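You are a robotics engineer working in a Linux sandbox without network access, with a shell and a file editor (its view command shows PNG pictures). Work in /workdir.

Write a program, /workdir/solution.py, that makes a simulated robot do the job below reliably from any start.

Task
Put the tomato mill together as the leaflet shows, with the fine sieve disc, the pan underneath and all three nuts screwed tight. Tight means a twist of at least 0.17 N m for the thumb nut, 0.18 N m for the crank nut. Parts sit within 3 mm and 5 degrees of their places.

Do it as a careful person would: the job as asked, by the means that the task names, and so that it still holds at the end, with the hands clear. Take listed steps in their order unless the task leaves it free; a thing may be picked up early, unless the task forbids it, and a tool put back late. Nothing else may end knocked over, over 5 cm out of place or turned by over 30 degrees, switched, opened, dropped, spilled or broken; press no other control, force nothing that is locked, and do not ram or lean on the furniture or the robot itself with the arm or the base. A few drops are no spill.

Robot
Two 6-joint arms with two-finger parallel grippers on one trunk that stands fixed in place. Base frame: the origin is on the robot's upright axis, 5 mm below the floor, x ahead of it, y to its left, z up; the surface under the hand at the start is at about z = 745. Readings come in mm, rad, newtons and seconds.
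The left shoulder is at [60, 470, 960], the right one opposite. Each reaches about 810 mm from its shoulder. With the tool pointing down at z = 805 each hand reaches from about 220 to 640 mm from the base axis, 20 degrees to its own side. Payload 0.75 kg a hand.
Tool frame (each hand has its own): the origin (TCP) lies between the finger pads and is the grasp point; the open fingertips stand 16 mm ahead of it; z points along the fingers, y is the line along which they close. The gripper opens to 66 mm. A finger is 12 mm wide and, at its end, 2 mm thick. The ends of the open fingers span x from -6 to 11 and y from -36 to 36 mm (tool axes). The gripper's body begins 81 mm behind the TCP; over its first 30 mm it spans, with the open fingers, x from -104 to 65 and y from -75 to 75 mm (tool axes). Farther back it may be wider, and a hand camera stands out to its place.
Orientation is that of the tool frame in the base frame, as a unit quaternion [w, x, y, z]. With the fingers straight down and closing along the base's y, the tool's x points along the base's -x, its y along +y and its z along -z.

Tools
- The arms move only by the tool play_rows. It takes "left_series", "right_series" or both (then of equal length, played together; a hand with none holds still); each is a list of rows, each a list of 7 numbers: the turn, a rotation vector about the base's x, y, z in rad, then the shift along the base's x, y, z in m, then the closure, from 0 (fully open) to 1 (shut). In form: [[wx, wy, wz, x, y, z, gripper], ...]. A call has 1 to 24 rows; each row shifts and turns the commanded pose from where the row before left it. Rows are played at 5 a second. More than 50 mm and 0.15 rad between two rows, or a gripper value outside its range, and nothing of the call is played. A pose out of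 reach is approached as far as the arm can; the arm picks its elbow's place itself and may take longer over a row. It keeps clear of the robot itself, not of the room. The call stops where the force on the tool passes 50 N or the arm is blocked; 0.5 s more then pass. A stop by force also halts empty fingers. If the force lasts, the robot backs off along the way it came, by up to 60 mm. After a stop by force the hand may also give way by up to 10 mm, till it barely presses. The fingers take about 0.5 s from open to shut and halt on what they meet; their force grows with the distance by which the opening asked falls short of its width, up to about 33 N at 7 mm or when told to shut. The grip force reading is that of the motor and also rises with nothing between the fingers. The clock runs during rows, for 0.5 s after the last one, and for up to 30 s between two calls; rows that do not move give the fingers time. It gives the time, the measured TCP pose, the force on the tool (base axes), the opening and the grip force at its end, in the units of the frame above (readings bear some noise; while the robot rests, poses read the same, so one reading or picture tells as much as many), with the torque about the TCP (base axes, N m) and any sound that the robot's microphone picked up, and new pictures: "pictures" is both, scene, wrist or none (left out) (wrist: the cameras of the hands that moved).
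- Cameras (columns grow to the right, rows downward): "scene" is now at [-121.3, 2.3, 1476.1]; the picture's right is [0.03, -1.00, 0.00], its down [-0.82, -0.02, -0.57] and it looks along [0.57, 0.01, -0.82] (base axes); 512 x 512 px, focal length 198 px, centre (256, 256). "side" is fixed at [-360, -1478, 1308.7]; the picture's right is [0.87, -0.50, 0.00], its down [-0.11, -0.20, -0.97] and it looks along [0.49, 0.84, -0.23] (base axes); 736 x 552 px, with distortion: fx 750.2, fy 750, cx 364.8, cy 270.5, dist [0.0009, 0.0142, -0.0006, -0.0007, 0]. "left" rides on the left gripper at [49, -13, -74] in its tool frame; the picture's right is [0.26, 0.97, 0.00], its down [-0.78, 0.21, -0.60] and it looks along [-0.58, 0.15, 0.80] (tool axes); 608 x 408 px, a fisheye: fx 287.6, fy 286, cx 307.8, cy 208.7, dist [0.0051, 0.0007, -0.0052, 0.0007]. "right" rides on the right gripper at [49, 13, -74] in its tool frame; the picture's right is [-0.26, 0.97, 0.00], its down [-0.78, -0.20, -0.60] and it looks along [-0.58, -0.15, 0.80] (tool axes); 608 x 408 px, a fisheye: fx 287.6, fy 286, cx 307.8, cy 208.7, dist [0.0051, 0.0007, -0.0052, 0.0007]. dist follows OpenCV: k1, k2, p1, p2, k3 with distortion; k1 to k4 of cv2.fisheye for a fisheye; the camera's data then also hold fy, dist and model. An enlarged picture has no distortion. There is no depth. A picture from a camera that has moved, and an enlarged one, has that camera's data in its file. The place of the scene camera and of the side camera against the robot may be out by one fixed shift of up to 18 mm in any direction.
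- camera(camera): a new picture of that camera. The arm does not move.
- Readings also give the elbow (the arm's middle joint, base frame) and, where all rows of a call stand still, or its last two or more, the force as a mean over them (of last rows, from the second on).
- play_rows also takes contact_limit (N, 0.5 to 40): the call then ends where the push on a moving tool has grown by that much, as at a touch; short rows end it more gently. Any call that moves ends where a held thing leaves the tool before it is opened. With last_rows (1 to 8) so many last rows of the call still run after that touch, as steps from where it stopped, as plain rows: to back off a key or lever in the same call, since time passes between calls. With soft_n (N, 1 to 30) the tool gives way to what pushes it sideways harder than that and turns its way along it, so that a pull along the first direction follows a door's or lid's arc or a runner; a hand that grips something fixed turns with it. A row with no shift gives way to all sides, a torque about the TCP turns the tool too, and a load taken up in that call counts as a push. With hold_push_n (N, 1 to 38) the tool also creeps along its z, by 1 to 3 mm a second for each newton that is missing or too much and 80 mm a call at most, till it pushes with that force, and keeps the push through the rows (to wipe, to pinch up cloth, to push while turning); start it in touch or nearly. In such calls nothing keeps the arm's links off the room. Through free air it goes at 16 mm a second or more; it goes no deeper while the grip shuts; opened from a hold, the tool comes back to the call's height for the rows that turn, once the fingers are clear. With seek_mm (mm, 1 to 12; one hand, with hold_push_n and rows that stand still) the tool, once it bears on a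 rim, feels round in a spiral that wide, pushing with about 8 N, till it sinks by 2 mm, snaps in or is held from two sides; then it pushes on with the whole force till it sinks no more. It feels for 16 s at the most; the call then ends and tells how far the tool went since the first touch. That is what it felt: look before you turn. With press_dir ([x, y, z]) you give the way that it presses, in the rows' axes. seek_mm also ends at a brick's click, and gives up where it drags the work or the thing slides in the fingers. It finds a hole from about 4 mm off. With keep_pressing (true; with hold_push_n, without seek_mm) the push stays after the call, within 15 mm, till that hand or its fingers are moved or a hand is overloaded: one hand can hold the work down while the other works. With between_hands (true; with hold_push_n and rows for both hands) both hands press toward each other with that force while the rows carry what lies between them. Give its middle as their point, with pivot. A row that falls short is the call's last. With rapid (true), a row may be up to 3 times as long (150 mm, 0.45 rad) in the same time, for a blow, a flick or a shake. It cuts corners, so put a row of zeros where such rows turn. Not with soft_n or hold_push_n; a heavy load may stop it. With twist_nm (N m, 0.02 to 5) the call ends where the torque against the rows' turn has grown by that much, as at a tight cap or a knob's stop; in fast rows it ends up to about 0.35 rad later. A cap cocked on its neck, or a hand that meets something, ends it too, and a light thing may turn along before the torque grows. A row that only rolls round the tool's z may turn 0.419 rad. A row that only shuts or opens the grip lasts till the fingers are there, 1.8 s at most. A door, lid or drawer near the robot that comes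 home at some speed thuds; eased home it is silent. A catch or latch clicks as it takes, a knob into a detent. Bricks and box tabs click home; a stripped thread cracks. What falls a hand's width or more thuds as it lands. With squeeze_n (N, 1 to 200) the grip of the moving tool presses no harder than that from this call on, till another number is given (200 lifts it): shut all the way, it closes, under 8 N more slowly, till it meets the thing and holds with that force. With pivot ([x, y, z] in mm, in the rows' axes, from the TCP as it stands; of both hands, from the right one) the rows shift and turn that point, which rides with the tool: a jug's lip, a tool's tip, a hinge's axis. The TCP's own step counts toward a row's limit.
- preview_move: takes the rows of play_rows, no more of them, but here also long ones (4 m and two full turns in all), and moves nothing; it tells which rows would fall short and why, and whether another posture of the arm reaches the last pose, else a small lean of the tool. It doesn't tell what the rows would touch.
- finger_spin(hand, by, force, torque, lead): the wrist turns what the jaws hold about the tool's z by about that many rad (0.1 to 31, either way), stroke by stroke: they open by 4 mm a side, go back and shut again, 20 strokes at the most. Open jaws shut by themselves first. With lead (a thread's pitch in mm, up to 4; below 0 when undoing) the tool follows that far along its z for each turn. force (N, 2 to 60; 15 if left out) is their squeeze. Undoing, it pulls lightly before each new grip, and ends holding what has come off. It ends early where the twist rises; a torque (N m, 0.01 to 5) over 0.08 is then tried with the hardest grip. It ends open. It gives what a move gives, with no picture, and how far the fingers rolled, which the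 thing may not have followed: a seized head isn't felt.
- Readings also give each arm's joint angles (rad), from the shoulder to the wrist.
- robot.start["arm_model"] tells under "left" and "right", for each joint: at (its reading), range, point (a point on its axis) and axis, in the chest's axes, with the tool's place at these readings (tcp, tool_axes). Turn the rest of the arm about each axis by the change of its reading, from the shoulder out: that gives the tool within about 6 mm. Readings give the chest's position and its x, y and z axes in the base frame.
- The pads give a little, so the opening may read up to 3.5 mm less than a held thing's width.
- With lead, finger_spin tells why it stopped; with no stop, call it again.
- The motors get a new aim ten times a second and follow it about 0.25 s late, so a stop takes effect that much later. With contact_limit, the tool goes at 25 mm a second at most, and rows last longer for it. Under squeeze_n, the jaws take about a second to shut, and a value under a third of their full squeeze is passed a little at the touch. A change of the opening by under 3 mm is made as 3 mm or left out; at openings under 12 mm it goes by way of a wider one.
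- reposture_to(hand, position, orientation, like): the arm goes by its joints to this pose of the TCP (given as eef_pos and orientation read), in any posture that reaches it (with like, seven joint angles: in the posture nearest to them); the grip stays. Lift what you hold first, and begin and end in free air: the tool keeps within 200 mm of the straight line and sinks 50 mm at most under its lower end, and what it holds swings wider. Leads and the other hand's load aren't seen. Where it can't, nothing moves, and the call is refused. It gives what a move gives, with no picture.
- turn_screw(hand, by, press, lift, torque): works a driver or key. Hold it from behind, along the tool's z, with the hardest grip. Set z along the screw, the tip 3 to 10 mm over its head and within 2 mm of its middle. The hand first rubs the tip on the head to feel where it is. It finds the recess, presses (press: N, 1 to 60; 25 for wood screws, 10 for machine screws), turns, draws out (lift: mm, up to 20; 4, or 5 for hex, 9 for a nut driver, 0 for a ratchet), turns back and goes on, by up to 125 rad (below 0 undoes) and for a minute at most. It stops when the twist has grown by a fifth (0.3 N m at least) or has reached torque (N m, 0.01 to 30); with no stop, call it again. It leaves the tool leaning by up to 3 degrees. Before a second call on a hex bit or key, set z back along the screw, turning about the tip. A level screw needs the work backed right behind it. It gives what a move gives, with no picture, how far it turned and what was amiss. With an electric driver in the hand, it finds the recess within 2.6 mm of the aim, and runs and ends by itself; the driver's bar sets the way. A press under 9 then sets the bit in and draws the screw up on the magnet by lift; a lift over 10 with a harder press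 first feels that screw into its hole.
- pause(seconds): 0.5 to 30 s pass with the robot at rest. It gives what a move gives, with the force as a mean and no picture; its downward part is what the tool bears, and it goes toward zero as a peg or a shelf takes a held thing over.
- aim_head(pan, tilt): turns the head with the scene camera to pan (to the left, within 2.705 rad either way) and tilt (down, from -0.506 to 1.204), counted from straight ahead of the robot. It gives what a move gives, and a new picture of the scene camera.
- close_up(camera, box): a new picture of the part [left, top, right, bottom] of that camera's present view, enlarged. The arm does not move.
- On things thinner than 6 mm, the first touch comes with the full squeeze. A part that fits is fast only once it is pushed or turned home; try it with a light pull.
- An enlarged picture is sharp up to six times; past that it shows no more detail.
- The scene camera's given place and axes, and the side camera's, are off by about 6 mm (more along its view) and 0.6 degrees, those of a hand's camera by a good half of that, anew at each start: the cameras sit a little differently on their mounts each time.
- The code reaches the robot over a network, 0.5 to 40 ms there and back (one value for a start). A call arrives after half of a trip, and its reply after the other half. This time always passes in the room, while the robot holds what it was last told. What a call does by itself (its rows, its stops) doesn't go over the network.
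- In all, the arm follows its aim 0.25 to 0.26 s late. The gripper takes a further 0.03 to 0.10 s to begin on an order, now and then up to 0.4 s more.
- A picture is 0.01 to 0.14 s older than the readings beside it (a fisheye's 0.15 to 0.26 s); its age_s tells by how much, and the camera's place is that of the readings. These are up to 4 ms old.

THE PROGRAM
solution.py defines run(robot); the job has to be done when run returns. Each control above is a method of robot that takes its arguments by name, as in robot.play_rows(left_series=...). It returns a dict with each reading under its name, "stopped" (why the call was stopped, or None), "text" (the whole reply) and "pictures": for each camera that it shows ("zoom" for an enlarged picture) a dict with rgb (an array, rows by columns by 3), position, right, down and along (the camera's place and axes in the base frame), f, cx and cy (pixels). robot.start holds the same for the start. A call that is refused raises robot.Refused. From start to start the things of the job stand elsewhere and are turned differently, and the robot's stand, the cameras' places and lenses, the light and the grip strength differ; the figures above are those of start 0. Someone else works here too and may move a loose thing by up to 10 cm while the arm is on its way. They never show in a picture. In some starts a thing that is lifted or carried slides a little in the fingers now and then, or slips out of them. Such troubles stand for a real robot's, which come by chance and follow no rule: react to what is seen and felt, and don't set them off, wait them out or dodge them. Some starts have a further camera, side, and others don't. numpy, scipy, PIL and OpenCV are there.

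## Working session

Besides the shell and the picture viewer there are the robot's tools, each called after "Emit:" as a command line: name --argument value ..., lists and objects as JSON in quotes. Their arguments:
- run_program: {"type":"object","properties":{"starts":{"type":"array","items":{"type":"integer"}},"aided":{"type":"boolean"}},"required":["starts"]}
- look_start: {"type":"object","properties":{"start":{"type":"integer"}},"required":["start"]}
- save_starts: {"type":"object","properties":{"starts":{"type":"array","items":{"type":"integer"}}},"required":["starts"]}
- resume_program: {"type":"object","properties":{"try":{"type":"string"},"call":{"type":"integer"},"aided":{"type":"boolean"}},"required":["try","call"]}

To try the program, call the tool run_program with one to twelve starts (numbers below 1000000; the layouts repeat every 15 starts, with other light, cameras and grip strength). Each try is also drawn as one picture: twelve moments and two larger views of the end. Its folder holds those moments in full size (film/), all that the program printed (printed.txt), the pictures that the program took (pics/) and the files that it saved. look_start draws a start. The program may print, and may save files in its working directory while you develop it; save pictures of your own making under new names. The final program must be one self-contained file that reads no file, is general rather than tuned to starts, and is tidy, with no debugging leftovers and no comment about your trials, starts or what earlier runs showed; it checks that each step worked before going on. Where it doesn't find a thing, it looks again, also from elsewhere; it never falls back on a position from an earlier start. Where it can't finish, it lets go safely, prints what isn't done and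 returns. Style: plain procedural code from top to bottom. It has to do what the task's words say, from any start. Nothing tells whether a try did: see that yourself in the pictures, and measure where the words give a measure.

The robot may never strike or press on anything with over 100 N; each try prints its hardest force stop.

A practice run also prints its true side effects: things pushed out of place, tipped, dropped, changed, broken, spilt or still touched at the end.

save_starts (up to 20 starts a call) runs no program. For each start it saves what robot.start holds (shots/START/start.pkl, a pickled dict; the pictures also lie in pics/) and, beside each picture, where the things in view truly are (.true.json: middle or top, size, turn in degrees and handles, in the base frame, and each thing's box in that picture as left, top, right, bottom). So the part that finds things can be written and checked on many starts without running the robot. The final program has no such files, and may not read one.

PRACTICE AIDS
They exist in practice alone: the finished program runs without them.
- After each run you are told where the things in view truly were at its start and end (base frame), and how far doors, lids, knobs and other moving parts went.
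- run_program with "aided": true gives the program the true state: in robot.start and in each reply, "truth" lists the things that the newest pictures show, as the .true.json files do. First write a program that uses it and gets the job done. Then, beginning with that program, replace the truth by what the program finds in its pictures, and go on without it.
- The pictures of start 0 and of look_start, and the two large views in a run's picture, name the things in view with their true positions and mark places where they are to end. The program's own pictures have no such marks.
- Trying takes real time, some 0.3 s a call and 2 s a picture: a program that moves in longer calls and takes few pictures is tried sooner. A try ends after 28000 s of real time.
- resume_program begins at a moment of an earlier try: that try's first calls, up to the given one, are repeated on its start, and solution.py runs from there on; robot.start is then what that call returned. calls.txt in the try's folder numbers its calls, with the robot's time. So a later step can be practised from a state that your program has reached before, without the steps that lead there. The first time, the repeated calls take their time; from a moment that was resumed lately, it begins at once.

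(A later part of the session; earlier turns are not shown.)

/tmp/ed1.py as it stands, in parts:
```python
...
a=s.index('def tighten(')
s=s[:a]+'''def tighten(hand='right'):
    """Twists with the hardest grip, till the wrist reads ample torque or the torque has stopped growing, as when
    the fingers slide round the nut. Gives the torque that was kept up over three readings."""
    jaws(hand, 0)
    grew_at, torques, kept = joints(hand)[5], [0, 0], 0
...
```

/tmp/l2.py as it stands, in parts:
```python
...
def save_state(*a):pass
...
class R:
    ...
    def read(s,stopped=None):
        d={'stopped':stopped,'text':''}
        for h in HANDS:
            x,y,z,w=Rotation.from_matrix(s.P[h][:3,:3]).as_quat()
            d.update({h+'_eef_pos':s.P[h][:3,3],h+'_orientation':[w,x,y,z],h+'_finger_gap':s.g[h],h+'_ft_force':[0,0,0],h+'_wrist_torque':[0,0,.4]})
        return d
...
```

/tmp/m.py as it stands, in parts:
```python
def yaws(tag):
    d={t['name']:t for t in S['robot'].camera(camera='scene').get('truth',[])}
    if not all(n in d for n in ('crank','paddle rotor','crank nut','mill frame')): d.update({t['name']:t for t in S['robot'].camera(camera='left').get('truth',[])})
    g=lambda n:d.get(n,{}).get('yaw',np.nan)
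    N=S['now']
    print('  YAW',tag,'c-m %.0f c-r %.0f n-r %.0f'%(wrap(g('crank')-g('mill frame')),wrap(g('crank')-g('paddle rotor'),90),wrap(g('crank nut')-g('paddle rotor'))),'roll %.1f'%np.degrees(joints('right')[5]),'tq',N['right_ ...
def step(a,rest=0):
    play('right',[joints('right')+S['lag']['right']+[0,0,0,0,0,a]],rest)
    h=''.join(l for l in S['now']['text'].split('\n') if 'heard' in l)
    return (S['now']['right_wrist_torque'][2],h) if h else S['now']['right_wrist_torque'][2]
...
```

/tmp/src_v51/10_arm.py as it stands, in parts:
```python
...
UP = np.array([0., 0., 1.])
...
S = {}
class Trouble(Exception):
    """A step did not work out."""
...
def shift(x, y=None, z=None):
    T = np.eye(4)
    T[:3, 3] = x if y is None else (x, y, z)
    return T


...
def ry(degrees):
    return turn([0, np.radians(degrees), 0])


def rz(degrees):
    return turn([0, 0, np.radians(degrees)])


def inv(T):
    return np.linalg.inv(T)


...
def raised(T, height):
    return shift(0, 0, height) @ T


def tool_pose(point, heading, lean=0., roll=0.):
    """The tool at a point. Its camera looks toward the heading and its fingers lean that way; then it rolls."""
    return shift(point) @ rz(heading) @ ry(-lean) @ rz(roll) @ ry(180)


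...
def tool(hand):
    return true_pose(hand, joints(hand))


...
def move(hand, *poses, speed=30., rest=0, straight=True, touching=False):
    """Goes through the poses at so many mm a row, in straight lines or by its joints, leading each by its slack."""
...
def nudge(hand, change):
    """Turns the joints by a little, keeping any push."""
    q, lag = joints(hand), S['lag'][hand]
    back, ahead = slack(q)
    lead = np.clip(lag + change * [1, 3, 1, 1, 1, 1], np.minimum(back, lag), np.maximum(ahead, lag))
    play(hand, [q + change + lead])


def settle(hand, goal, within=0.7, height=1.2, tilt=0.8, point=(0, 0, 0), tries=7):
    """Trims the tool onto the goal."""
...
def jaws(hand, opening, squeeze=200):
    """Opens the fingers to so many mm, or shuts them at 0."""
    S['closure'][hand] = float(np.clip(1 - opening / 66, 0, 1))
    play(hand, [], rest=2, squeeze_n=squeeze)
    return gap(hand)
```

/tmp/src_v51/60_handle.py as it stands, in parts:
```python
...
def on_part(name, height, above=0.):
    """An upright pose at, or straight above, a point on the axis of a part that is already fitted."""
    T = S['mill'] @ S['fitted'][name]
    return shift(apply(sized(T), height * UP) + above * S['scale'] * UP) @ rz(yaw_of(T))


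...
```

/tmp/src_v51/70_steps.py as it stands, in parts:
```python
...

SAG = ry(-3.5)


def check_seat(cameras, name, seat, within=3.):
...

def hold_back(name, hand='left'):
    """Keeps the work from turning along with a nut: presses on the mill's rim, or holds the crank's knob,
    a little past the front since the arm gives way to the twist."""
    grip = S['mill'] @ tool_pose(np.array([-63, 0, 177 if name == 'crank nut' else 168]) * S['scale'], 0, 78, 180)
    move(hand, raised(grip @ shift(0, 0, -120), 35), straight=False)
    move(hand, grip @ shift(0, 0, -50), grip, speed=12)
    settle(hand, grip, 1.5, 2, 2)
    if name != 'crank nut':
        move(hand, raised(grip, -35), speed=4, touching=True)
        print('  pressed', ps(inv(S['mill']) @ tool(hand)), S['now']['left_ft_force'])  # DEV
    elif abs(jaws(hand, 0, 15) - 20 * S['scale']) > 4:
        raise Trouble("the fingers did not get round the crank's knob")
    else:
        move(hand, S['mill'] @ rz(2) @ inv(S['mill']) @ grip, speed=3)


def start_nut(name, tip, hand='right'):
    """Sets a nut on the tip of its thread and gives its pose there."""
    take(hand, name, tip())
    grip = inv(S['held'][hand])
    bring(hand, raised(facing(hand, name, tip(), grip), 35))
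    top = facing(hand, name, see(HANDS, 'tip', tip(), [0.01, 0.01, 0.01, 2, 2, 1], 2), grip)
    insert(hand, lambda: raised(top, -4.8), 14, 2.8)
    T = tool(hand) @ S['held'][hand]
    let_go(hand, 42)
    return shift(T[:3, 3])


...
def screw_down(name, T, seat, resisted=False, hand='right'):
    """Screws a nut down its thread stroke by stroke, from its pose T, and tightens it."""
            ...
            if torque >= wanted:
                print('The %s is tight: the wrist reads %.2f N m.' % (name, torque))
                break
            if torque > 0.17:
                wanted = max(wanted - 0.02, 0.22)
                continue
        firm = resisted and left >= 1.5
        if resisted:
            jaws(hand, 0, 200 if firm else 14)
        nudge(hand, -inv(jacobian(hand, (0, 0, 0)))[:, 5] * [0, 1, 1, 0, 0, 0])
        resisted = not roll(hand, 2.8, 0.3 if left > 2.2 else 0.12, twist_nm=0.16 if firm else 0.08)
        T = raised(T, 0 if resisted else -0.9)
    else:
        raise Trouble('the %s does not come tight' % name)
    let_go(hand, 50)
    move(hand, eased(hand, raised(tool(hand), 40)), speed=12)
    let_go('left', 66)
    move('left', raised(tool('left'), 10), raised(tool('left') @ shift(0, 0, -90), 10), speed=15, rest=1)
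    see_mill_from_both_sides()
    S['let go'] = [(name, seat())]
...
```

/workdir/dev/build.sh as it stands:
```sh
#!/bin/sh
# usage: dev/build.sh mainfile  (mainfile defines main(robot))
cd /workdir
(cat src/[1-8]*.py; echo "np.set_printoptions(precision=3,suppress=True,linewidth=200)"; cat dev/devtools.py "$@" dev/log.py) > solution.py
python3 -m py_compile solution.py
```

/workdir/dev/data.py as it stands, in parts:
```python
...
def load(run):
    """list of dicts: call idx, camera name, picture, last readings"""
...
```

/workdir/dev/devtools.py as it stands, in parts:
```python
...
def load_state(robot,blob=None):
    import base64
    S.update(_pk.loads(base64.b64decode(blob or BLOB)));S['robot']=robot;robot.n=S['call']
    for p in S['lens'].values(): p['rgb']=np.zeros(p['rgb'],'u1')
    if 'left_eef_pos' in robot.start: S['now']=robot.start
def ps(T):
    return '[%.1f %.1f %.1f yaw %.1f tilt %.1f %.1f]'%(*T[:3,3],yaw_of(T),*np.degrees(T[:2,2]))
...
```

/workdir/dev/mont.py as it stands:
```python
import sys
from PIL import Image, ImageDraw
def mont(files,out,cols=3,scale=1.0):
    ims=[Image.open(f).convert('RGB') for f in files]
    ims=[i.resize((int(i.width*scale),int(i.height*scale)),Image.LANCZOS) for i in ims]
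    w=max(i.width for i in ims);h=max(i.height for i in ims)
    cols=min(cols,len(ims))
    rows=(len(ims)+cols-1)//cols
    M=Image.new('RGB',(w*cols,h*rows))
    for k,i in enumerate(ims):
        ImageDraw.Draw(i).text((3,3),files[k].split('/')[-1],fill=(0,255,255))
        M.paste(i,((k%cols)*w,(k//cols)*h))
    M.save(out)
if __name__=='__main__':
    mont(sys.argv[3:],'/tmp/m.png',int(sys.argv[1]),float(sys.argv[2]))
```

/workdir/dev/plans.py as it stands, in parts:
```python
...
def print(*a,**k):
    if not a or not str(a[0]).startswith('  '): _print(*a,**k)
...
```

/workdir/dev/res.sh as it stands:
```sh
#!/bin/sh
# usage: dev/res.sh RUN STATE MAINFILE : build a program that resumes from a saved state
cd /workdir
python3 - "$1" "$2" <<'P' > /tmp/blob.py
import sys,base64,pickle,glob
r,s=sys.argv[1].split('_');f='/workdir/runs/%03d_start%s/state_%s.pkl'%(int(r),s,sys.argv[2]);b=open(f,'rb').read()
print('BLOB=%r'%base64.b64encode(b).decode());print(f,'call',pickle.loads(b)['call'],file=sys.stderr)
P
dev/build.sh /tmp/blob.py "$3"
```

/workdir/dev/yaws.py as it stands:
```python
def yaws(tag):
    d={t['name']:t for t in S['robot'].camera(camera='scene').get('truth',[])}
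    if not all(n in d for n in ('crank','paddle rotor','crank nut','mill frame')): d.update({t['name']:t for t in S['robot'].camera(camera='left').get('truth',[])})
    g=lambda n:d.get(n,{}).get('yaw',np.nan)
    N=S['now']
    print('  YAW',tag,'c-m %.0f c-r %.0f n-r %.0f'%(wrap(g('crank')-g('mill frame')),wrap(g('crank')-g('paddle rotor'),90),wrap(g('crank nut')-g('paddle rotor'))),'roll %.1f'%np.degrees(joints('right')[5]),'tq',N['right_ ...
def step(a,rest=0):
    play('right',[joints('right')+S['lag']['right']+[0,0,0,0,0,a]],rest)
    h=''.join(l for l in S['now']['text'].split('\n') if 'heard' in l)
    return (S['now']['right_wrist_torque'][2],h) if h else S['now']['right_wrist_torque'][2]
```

```bash
cd /workdir; ls; ls runs | head -5; ls /tmp/*.png | head -60; ls runs/003*/pics | head -20
```

```text
__pycache__
dev
pics
runs
shots
solution.py
src
start0
002_start1
003_start0
004_start0
005_start0
005_start15
/tmp/a.png
/tmp/m.png
/tmp/r_003_left.png
/tmp/r_005_zoom.png
/tmp/r_006_zoom.png
/tmp/r_007_zoom.png
/tmp/r_008_zoom.png
/tmp/r_009_zoom.png
/tmp/r_010_zoom.png
/tmp/r_011_zoom.png
/tmp/r_012_zoom.png
000_left.json
000_left.png
000_right.json
000_right.png
000_scene.json
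000_scene.png
000_side.json
000_side.png
001_left.json
001_left.png
001_right.json
001_right.png
001_scene.json
001_scene.png
002_scene.json
002_scene.png
003_zoom.json
003_zoom.png
004_zoom.json
004_zoom.png
```

```bash
cd /workdir && python3 dev/mont.py 3 0.5 /tmp/r_005_zoom.png /tmp/r_006_zoom.png /tmp/r_007_zoom.png /tmp/r_008_zoom.png /tmp/r_009_zoom.png /tmp/r_010_zoom.png /tmp/r_011_zoom.png /tmp/r_012_zoom.png /tmp/r_003_left.png; python3 -c "
import json,glob
f=sorted(glob.glob('shots/0/pics/*scene*.true.json')+glob.glob('shots/0/*scene*.true.json'))[0]
d=json.load(open(f))
d=d if isinstance(d,list) else d.get('things',d)
for t in d: print(json.dumps(t)[:330])
" | head -12
```

```text
{"name": "mill frame", "centre": [499.0, 21.0, 828.0], "size": [201.0, 152.0, 165.0], "yaw": -89.0, "tilt": 0, "foot_top_z": [745.0, 910.0], "box": [232, 210, 280, 248]}
{"name": "catch pan", "centre": [554.0, 367.0, 778.0], "size": [104.0, 179.0, 44.0], "yaw": -89.0, "tilt": 0, "foot_top_z": [756.0, 800.0], "box": [175, 206, 198, 235]}
{"name": "fine sieve disc", "centre": [475.0, 216.0, 765.0], "size": [102.0, 102.0, 18.0], "yaw": -89.0, "tilt": 0, "foot_top_z": [756.0, 774.0], "box": [204, 230, 225, 247]}
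{"name": "paddle rotor", "centre": [616.0, -200.0, 809.0], "size": [93.0, 92.0, 100.0], "yaw": -99.0, "tilt": 0, "foot_top_z": [759.0, 859.0], "box": [292, 208, 310, 221]}
{"name": "coil spring", "centre": [619.0, -335.0, 771.0], "size": [18.0, 18.0, 33.0], "yaw": -99.0, "tilt": 0, "foot_top_z": [755.0, 788.0]}
{"name": "cross bar", "centre": [510.0, -236.0, 768.0], "size": [201.0, 25.0, 8.0], "yaw": -99.0, "tilt": 0, "foot_top_z": [764.0, 772.0], "box": [289, 228, 333, 238]}
{"name": "crank", "centre": [578.0, -290.0, 774.0], "size": [21.0, 79.0, 38.0], "yaw": -99.0, "tilt": 0, "foot_top_z": [755.0, 793.0], "box": [317, 218, 323, 230]}
{"name": "thumb nut", "centre": [460.0, -156.0, 761.0], "size": [24.0, 24.0, 13.0], "yaw": -99.0, "tilt": 0, "foot_top_z": [755.0, 768.0]}
{"name": "thumb nut", "centre": [449.0, -222.0, 761.0], "size": [24.0, 24.0, 13.0], "yaw": -99.0, "tilt": 0, "foot_top_z": [755.0, 768.0]}
{"name": "crank nut", "centre": [438.0, -292.0, 763.0], "size": [25.0, 25.0, 16.0], "yaw": -99.0, "tilt": 0, "foot_top_z": [755.0, 771.0], "box": [322, 243, 328, 249]}
{"name": "crank board", "centre": [542.0, -241.0, 758.0], "size": [237.0, 256.0, 27.0], "yaw": -99.0, "tilt": 0, "foot_top_z": [745.0, 772.0], "box": [283, 209, 336, 255]}
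```

View /tmp/m.png

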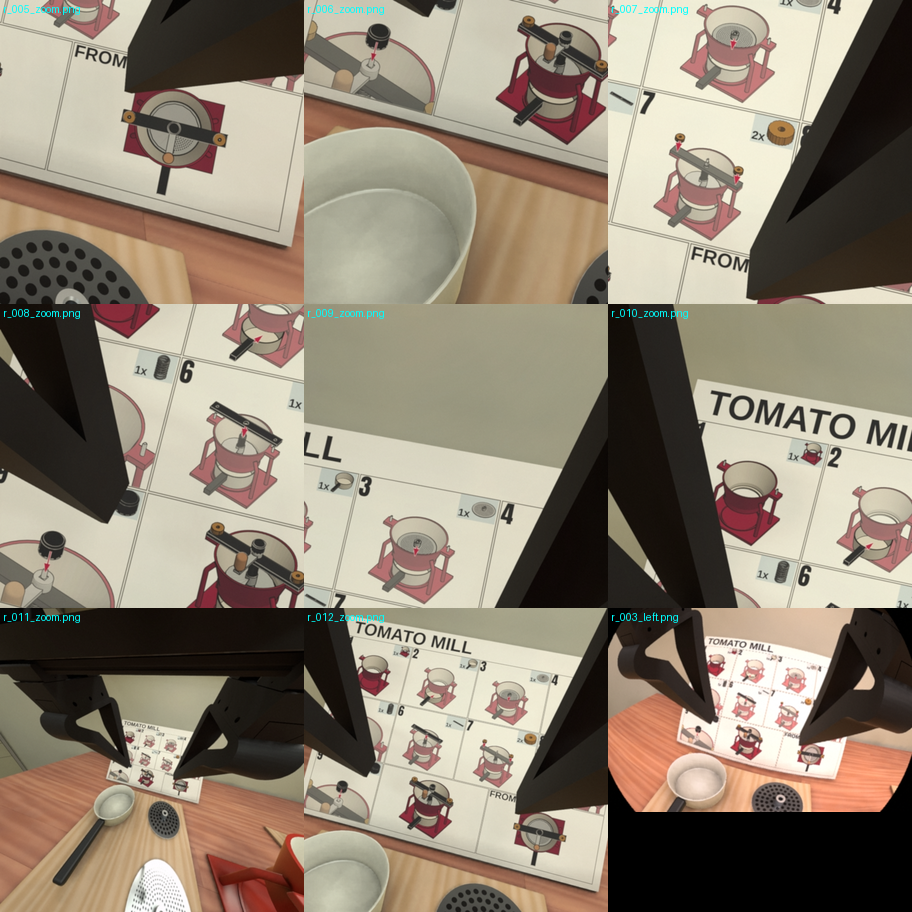

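```bash
cd /workdir; cat > dev/creep.py <<'E'
_grip_nut=grip_nut
def grip_nut(name,T,hand='right'):
    yaws('stroke end')
    T=_grip_nut(name,T)
    yaws('regripped')
    return T
_tighten=tighten
def tighten():
    jaws('right',0); yaws('hard')
    t=_tighten(); yaws('tightened'); return t
_let_go=let_go
def let_go(hand,*a):
    _let_go(hand,*a)
    if a and a[0]>=50: yaws('let go '+hand)
def main(robot):
    load_state(robot)
    name,seat='crank nut',lambda:on_part('crank',6,5.5)
    T=shift(tool('right')[:3,3]-19*UP)
    screw_down(name,T,seat)
    yaws('end')
E
sed -i "s/'mill',d.get('mill frame',{}).get('centre'),'FR',N\['right_ft_force'\]/'FL',N['left_ft_force'],'FR',N['right_ft_force']/" dev/yaws.py
cat dev/yaws.py dev/creep.py > /tmp/m.py; sh dev/res.sh 51_57 set9 /tmp/m.py; for s in 57 62 55 49; do echo $s; grep -E "  left |TIGHTEN|YAW" runs/051_start$s/out.txt | sed -n '/before hold/,/YAW end/p' | cut -c1-40 | paste -sd' ' | tr -s ' '; done
```

```text
57
1141 YAW before hold crank-mill -13.0 1146 YAW held crank-mill 0.0 crank-rot 1159 left 5.4 24.8 19.9 1174 left 4.8 24.6 19.9 1186 left 4.1 25.0 19.9 1201 left 3.2 24.6 19.9 1215 left 2.9 25.0 19.9 1232 left 1.6 24.6 19.9 1250 left 0.9 24.8 19.9 1260 TIGHTEN [0.1, 0.29, 0.24, 0.23, 0 1285 YAW before hold crank-mill 0.0 cr 1291 YAW held crank-mill 1.0 crank-rot 1306 left 1.1 25.0 19.9 1384 TIGHTEN [0.18, 0.15, 0.15, 0.16, 1407 YAW end crank-mill 1.0 crank-roto
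62
1039 YAW before hold crank-mill -12.0 1044 YAW held crank-mill 0.0 crank-rot 1058 left 6.2 23.8 18.7 1075 left 5.5 23.8 18.7 1092 left 4.3 23.8 18.7 1107 left 3.5 23.8 18.7 1124 left 2.5 23.8 18.7 1141 left 2.2 24.1 18.7 1157 left 1.4 23.8 18.7 1172 left 0.8 24.1 18.7 1189 TIGHTEN [0.14, 0.21, 0.23, 0.26, 1214 YAW before hold crank-mill 1.0 cr 1219 YAW held crank-mill 0.0 crank-rot 1233 left 0.1 23.8 19.4 1345 TIGHTEN [0.06, 0.1, 0.09, 0.11, 0 1368 YAW end crank-mill -1.0 crank-rot
55
1098 YAW before hold crank-mill -13.0 1105 YAW held crank-mill 1.0 crank-rot 1118 left 5.9 24.1 19.0 1135 left 5.0 24.1 19.0 1151 left 4.2 24.1 19.0 1166 left 3.4 24.1 19.0 1181 left 2.5 23.8 18.8 1198 left 1.8 24.1 18.8 1216 left 0.8 23.8 18.8 1231 left 0.2 24.1 18.8 1248 left -0.0 24.1 18.8 1276 TIGHTEN [0.11, 0.14, 0.16, 0.16, 1301 YAW before hold crank-mill 1.0 cr 1306 YAW held crank-mill 1.0 crank-rot 1321 left -0.2 23.8 19.6 1340 TIGHTEN [0.19, 0.14, 0.16, 0.12, 1363 YAW end crank-mill 0.0 crank-roto
49
1180 YAW before hold crank-mill -13.0 1185 YAW held crank-mill 0.0 crank-rot 1200 left 4.5 23.7 19.0 1215 left 3.9 23.9 19.0 1227 left 2.8 23.9 19.0 1239 left 1.8 23.9 19.0 1255 left 1.1 23.7 19.0 1269 left 0.3 24.2 19.0 1286 left -0.5 23.7 19.0 1303 left -0.7 23.9 18.7 1347 TIGHTEN [0.13, 0.17, 0.19, 0.16, 1372 YAW before hold crank-mill 1.0 cr 1380 YAW held crank-mill 2.0 crank-rot 1390 left -0.5 23.9 17.4 1522 TIGHTEN [0.12, 0.12, 0.08, 0.15, 1544 YAW end crank-mill -1.0 crank-rot/workdir/runs/051_start57/state_set9.pkl call 1140
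```

Emit:
resume_program --try "051_start57" --call 1140 --aided true

```text
start 57: the program ran to its end; ended at 1686 s after 166 calls; force stops 0; side effects: none; picture: runs/052_start57/film.png
truly, at the start (base frame, mm): mill frame middle [637.0, 63.0, 833.0], turned -92.0 degrees; catch pan middle [625.0, 417.0, 780.0], turned -94.0 degrees; fine sieve disc middle [526.0, 277.0, 767.0], turned -94.0 degrees; paddle rotor middle [614.0, -142.0, 814.0], turned -92.0 degrees; coil spring middle [634.0, -280.0, 775.0], turned -92.0 degrees; cross bar middle [509.0, -192.0, 771.0], turned -92.0 degrees; crank middle [586.0, -239.0, 777.0], turned -92.0 degrees; thumb nut middle [448.0, -116.0, 764.0], turned -92.0 degrees; thumb nut middle [446.0, -185.0, 764.0], turned -92.0 degrees; crank nut middle [443.0, -258.0, 766.0], turned -92.0 degrees; crank board middle [544.0, -193.0, 762.0], turned -92.0 degrees; pan board middle [604.0, 345.0, 753.0], turned -94.0 degrees
truly, at the end (base frame, mm): mill frame middle [286.0, -60.0, 833.0], turned 170.0 degrees; catch pan middle [293.0, -23.0, 779.0], turned 170.0 degrees; fine sieve disc middle [285.0, -61.0, 835.0], turned -137.0 degrees; paddle rotor middle [286.0, -60.0, 882.0], turned 166.0 degrees; coil spring middle [285.0, -60.0, 881.0], turned -170.0 degrees; cross bar middle [285.0, -61.0, 903.0], turned 170.0 degrees; crank middle [291.0, -31.0, 931.0], turned 170.0 degrees; thumb nut middle [375.0, -75.0, 914.0], turned -77.0 degrees; thumb nut middle [197.0, -45.0, 914.0], turned -42.0 degrees; crank nut middle [286.0, -60.0, 932.0], turned -27.0 degrees; crank board middle [545.0, -193.0, 762.0], turned -92.0 degrees; pan board middle [604.0, 345.0, 753.0], turned -94.0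 degrees; coarse sieve disc middle [674.0, 266.0, 769.0], turned -94.0 degrees
The crank nut is tight: the wrist reads 0.32 N m.
real 485 cpu 7
```

```bash
cd /workdir && grep -v "see " runs/052_start57/out.txt | cut -c1-200
```

```text
1147   YAW stroke end c-m 1 c-r 1 n-r 142 roll -2.3 tq 0.04 tilt [0, 4] FL [8.2, -6.0, -6.8] FR [5.9, 11.6, 0.7] 20.2 42.4
1163   YAW regripped c-m 1 c-r 1 n-r 142 roll -157.5 tq 0.0 tilt [0, 4] FL [7.5, -6.1, -7.5] FR [-1.4, -1.8, -0.2] 20.2 24.6
1163   left 6.3 24.6 20.2
1166   YAW stroke end c-m 0 c-r 1 n-r -174 roll 160.4 tq 0.04 tilt [1, 2] FL [5.8, -5.8, -7.6] FR [-0.4, -0.2, 0.0] 20.2 24.6
1181   YAW regripped c-m 0 c-r -1 n-r -174 roll -156.6 tq 0.03 tilt [1, 2] FL [5.4, -5.7, -6.4] FR [-3.6, -7.0, -0.4] 20.2 24.8
1181   left 5.1 24.8 20.2
1184   YAW stroke end c-m 0 c-r 3 n-r -127 roll 160.0 tq 0.08 tilt [1, 2] FL [5.2, -4.7, -7.1] FR [-2.6, -4.8, 0.1] 20.4 24.8
1196   YAW regripped c-m 0 c-r 3 n-r -126 roll -157.6 tq 0.0 tilt [0, 2] FL [4.8, -4.5, -6.2] FR [4.6, 9.2, 4.4] 20.4 24.8
1196   left 3.9 24.8 20.4
1199   YAW stroke end c-m 0 c-r 3 n-r -84 roll 160.0 tq 0.03 tilt [0, 1] FL [4.3, -4.0, -5.9] FR [1.1, 3.4, 0.8] 20.4 24.8
1215   YAW regripped c-m 0 c-r 2 n-r -83 roll -157.1 tq -0.07 tilt [0, 1] FL [4.2, -5.1, -6.0] FR [-1.6, -3.4, 0.2] 20.4 24.6
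1215   left 3.0 24.6 20.4
1218   YAW stroke end c-m 0 c-r 4 n-r -38 roll 159.8 tq 0.04 tilt [0, 1] FL [4.9, -4.2, -4.8] FR [2.0, 3.7, 1.3] 20.4 24.6
1232   YAW regripped c-m 0 c-r 3 n-r -38 roll -157.2 tq 0.0 tilt [0, 0] FL [4.9, -4.2, -6.1] FR [0.5, 2.8, 0.0] 20.4 24.8
1232   left 2.1 24.8 20.4
1236   YAW stroke end c-m 0 c-r 4 n-r 6 roll 160.1 tq 0.06 tilt [1, 0] FL [4.5, -3.4, -6.4] FR [0.3, 1.4, -0.4] 20.4 24.8
1252   YAW regripped c-m 0 c-r 4 n-r 7 roll -157.6 tq 0.06 tilt [0, 0] FL [4.9, -4.4, -5.6] FR [-0.2, -0.5, 0.1] 20.4 24.6
1252   left 1.2 24.6 20.4
1256   YAW stroke end c-m 2 c-r 5 n-r 175 roll 40.9 tq -0.24 tilt [0, 0] FL [-0.1, 0.4, -0.8] FR [2.2, 4.0, 0.4] 20.4 24.8
1272   YAW regripped c-m 2 c-r 5 n-r 176 roll -159.2 tq 0.05 tilt [0, 0] FL [0.1, 0.6, -1.1] FR [-0.4, -0.1, 0.1] 20.4 24.8
1272   left 1.0 24.8 20.4
1274   YAW hard c-m 2 c-r 5 n-r 176 roll -159.3 tq 0.03 tilt [0, 0] FL [-1.3, 1.6, 0.2] FR [-2.7, -4.1, -1.1] 20.4 24.4
1290   TIGHTEN [0.07, 0.25, 0.21, 0.24, 0.2, 0.21, 0.35, 0.27, 0.31, 0.33, 0.28, 0.31, 0.33, 0.3, 0.33] 0.164 24.4
1291   YAW tightened c-m 0 c-r 5 n-r 167 roll -148.2 tq 0.33 tilt [0, 0] FL [-0.3, 0.4, -0.4] FR [-4.2, -8.3, -1.7] 20.4 24.4
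1291 The crank nut is tight: the wrist reads 0.32 N m.
1295   YAW let go right c-m 0 c-r 4 n-r 167 roll -149.8 tq 0.04 tilt [0, 0] FL [0.1, 0.8, -0.9] FR [0.3, 0.1, 0.1] 20.4 50.4
1300   YAW let go left c-m 0 c-r 4 n-r 167 roll -151.3 tq 0.07 tilt [0, 0] FL [-0.3, 1.6, 0.4] FR [-0.7, 1.3, -7.1] 65.9 50.4
1305   FITTED crank nut [-1.2 -0.0 176.5 yaw -14.9 tilt -0.3 0.2] [-0.7 -1.7 -1. ]
1306   YAW end c-m 0 c-r 4 n-r 167 roll -151.2 tq 0.06 tilt [0, 0] FL [6.7, -5.5, -5.4] FR [0.2, -0.2, -5.8] 65.9 50.4
1306 real 485 cpu 7
```

```bash
cd /workdir && cat > /tmp/ed3.py <<'E'
exec(open('dev/ed.py').read())
s=open('src/70_steps.py').read()
a=s.index('def hold_back('); b=s.index('def start_nut(')
s=s[:a]+'''def at_front(height, turn=0):
    """The almost level tool at the mill's front, where the crank's knob is to be."""
    return S['mill'] @ rz(turn) @ tool_pose(np.array([-63, 0, height]) * S['scale'], 0, 78, 180)


def hold_back(name, hand='left'):
    """Keeps the work from turning along with a nut: holds the crank's knob, or presses on the mill's rim."""
    grip = at_front(KNOB_HEIGHT if name == 'crank nut' else 168)
    move(hand, raised(grip @ shift(0, 0, -120), 35), straight=False)
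    move(hand, grip @ shift(0, 0, -50), grip, speed=12)
    settle(hand, grip, 1.5, 2, 2)
    if name != 'crank nut':
        move(hand, raised(grip, -35), speed=4, touching=True)
        print('  pressed', ps(inv(S['mill']) @ tool(hand)), S['now']['left_ft_force'])  # DEV
    elif abs(jaws(hand, 0, 15) - 20 * S['scale']) > 4:
        raise Trouble("the fingers did not get round the crank's knob")


def square_crank(hand='left'):
    """Swings the knob on and back, as the turning nut drags the rotor's square to one end of its play in the crank."""
    move(hand, at_front(KNOB_HEIGHT, 9), at_front(KNOB_HEIGHT, 2), speed=3)


'''+s[b:]
s=s.replace("SAG = ry(-3.5)\n","SAG = ry(-3.5)\nKNOB_HEIGHT = 177\n")
s=s.replace("""            jaws(hand, 0, 200 if firm else 14)
        nudge(""","""            jaws(hand, 0, 200 if firm else 14)
        elif name == 'crank nut' and left < 2.6:
            square_crank()
        nudge(""")
open('src/70_steps.py','w').write(s)
E
python3 /tmp/ed3.py; grep -n "KNOB_HEIGHT\|at_front" src/*.py | wc -l; cat > dev/creep.py <<'E'
_grip_nut=grip_nut
def grip_nut(name,T,hand='right'):
    yaws('stroke end')
    return _grip_nut(name,T)
_sq=square_crank
def square_crank():
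    _sq(); yaws('squared')
_tighten=tighten
def test(tag):
    jaws('right',0,14); jaws('right',0)
    print('  TEST',tag,[step(0.012) for _ in range(6)]); yaws(tag)
    let_go('right',42)
def tighten():
    save_state('tight')
    t=_tighten(); yaws('tightened')
    let_go('right',42); test('right regripped')
    S['robot'].pause(seconds=15); test('paused, knob held')
    let_go('left',66); jaws('left',0,15); test('left regripped')
    let_go('left',66); S['robot'].pause(seconds=15); jaws('left',0,15); test('paused free')
    move('left',raised(tool('left'),-3),speed=3); move('left',at_front(KNOB_HEIGHT,2),speed=3); test('knob pushed down')
    return t
def main(robot):
    load_state(robot)
    name,seat='crank nut',lambda:on_part('crank',6,5.5)
    T=shift(tool('right')[:3,3]-19*UP)
    screw_down(name,T,seat)
    yaws('end')
E
cat dev/yaws.py dev/creep.py > /tmp/m.py; sh dev/res.sh 51_57 set9 /tmp/m.py
```

```text
4/workdir/runs/051_start57/state_set9.pkl call 1140
```

Emit:
resume_program --try "051_start57" --call 1140 --aided true

```text
start 57: the program ran to its end; ended at 1776 s after 223 calls; force stops 0; side effects: none; picture: runs/053_start57/film.png
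truly, at the start (base frame, mm): mill frame middle [637.0, 63.0, 833.0], turned -92.0 degrees; catch pan middle [625.0, 417.0, 780.0], turned -94.0 degrees; fine sieve disc middle [526.0, 277.0, 767.0], turned -94.0 degrees; paddle rotor middle [614.0, -142.0, 814.0], turned -92.0 degrees; coil spring middle [634.0, -280.0, 775.0], turned -92.0 degrees; cross bar middle [509.0, -192.0, 771.0], turned -92.0 degrees; crank middle [586.0, -239.0, 777.0], turned -92.0 degrees; thumb nut middle [448.0, -116.0, 764.0], turned -92.0 degrees; thumb nut middle [446.0, -185.0, 764.0], turned -92.0 degrees; crank nut middle [443.0, -258.0, 766.0], turned -92.0 degrees; crank board middle [544.0, -193.0, 762.0], turned -92.0 degrees; pan board middle [604.0, 345.0, 753.0], turned -94.0 degrees
truly, at the end (base frame, mm): mill frame middle [287.0, -59.0, 833.0], turned 170.0 degrees; catch pan middle [294.0, -22.0, 779.0], turned 170.0 degrees; fine sieve disc middle [286.0, -59.0, 835.0], turned -137.0 degrees; paddle rotor middle [286.0, -59.0, 882.0], turned 164.0 degrees; coil spring middle [286.0, -59.0, 881.0], turned -171.0 degrees; cross bar middle [286.0, -60.0, 903.0], turned 170.0 degrees; crank middle [292.0, -30.0, 931.0], turned 169.0 degrees; thumb nut middle [376.0, -74.0, 914.0], turned -77.0 degrees; thumb nut middle [198.0, -43.0, 914.0], turned -42.0 degrees; crank nut middle [286.0, -59.0, 932.0], turned -31.0 degrees; crank board middle [545.0, -193.0, 762.0], turned -92.0 degrees; pan board middle [604.0, 345.0, 753.0], turned -94.0 degrees
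The crank nut is tight: the wrist reads 0.33 N m.
real 690 cpu 6
```

```bash
cd /workdir && grep -v "see " runs/053_start57/out.txt | cut -c1-200 | sed 's/ FR .*//'
```

```text
1146   YAW stroke end c-m -1 c-r 0 n-r 142 roll -2.3 tq 0.03 tilt [0, 4] FL [-3.1, 2.0, 1.5]
1161   left 6.0 24.8 20.2
1164   YAW stroke end c-m -2 c-r 0 n-r -174 roll 160.0 tq 0.11 tilt [0, 4] FL [-3.6, 2.2, 1.5]
1179   left 5.1 24.6 20.2
1182   YAW stroke end c-m -2 c-r 0 n-r -130 roll 159.9 tq 0.01 tilt [0, 4] FL [-2.6, 1.9, 1.8]
1197   left 4.6 24.8 20.2
1200   YAW stroke end c-m -2 c-r 0 n-r -85 roll 159.8 tq 0.0 tilt [0, 4] FL [-4.1, 2.5, 1.1]
1215   left 3.6 24.6 20.2
1218   YAW stroke end c-m -2 c-r 0 n-r -42 roll 160.3 tq 0.04 tilt [1, 3] FL [-4.5, 4.0, 3.1]
1233   left 2.8 25.0 20.2
1236   YAW stroke end c-m -2 c-r 1 n-r 6 roll 159.5 tq 0.12 tilt [0, 2] FL [-3.2, 2.5, 4.5]
1247   left 1.8 24.6 20.2
1249   YAW squared c-m 0 c-r -1 n-r 2 roll -157.4 tq -0.01 tilt [0, 2] FL [-5.1, 2.2, 3.9]
1253   YAW stroke end c-m -1 c-r 3 n-r 172 roll 40.6 tq -0.15 tilt [1, 1] FL [-0.9, 0.6, 0.1]
1268   left 1.3 25.0 20.2
1274   TIGHTEN [0.14, 0.29, 0.31, 0.31, 0.36] 0.026 24.6
1275   YAW tightened c-m -1 c-r 3 n-r 169 roll -156.1 tq 0.36 tilt [1, 1] FL [0.0, -0.4, -0.6]
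1286   TEST right regripped [0.05, 0.2, 0.22, 0.31, 0.33, 0.36]
1287   YAW right regripped c-m -1 c-r 3 n-r 168 roll -155.5 tq 0.36 tilt [1, 1] FL [0.2, 0.0, 1.3]
1299   TEST paused, knob held [0.03, 0.23, 0.33, 0.33, 0.33, 0.34]
1300   YAW paused, knob held c-m -1 c-r 4 n-r 167 roll -154.9 tq 0.34 tilt [1, 1] FL [0.1, -0.9, 1.3]
1315   TEST left regripped [0.11, 0.1, 0.03, 0.13, 0.11, 0.16]
1316   YAW left regripped c-m -2 c-r 3 n-r 164 roll -152.9 tq 0.16 tilt [0, 0] FL [-1.2, 1.3, 1.1]
1332   TEST paused free [0.02, 0.14, 0.1, 0.18, 0.2, 0.32]
1333   YAW paused free c-m -3 c-r 3 n-r 163 roll -151.5 tq 0.32 tilt [0, 0] FL [-0.8, 1.3, 0.0]
1346   TEST knob pushed down [0.11, 0.12, 0.18, 0.23, 0.28, 0.27]
1347   YAW knob pushed down c-m -1 c-r 5 n-r 163 roll -150.4 tq 0.27 tilt [1, 1] FL [8.0, -8.8, -6.7]
1350 The crank nut is tight: the wrist reads 0.33 N m.
1362   FITTED crank nut [-1.9 0.3 176.6 yaw -14.6 tilt -0.3 0.2] [-1.2 -2.3 -1.1]
1363   YAW end c-m -1 c-r 5 n-r 165 roll -154.1 tq 0.06 tilt [0, 0] FL [7.9, -5.4, -5.1]
1363 real 690 cpu 6
```

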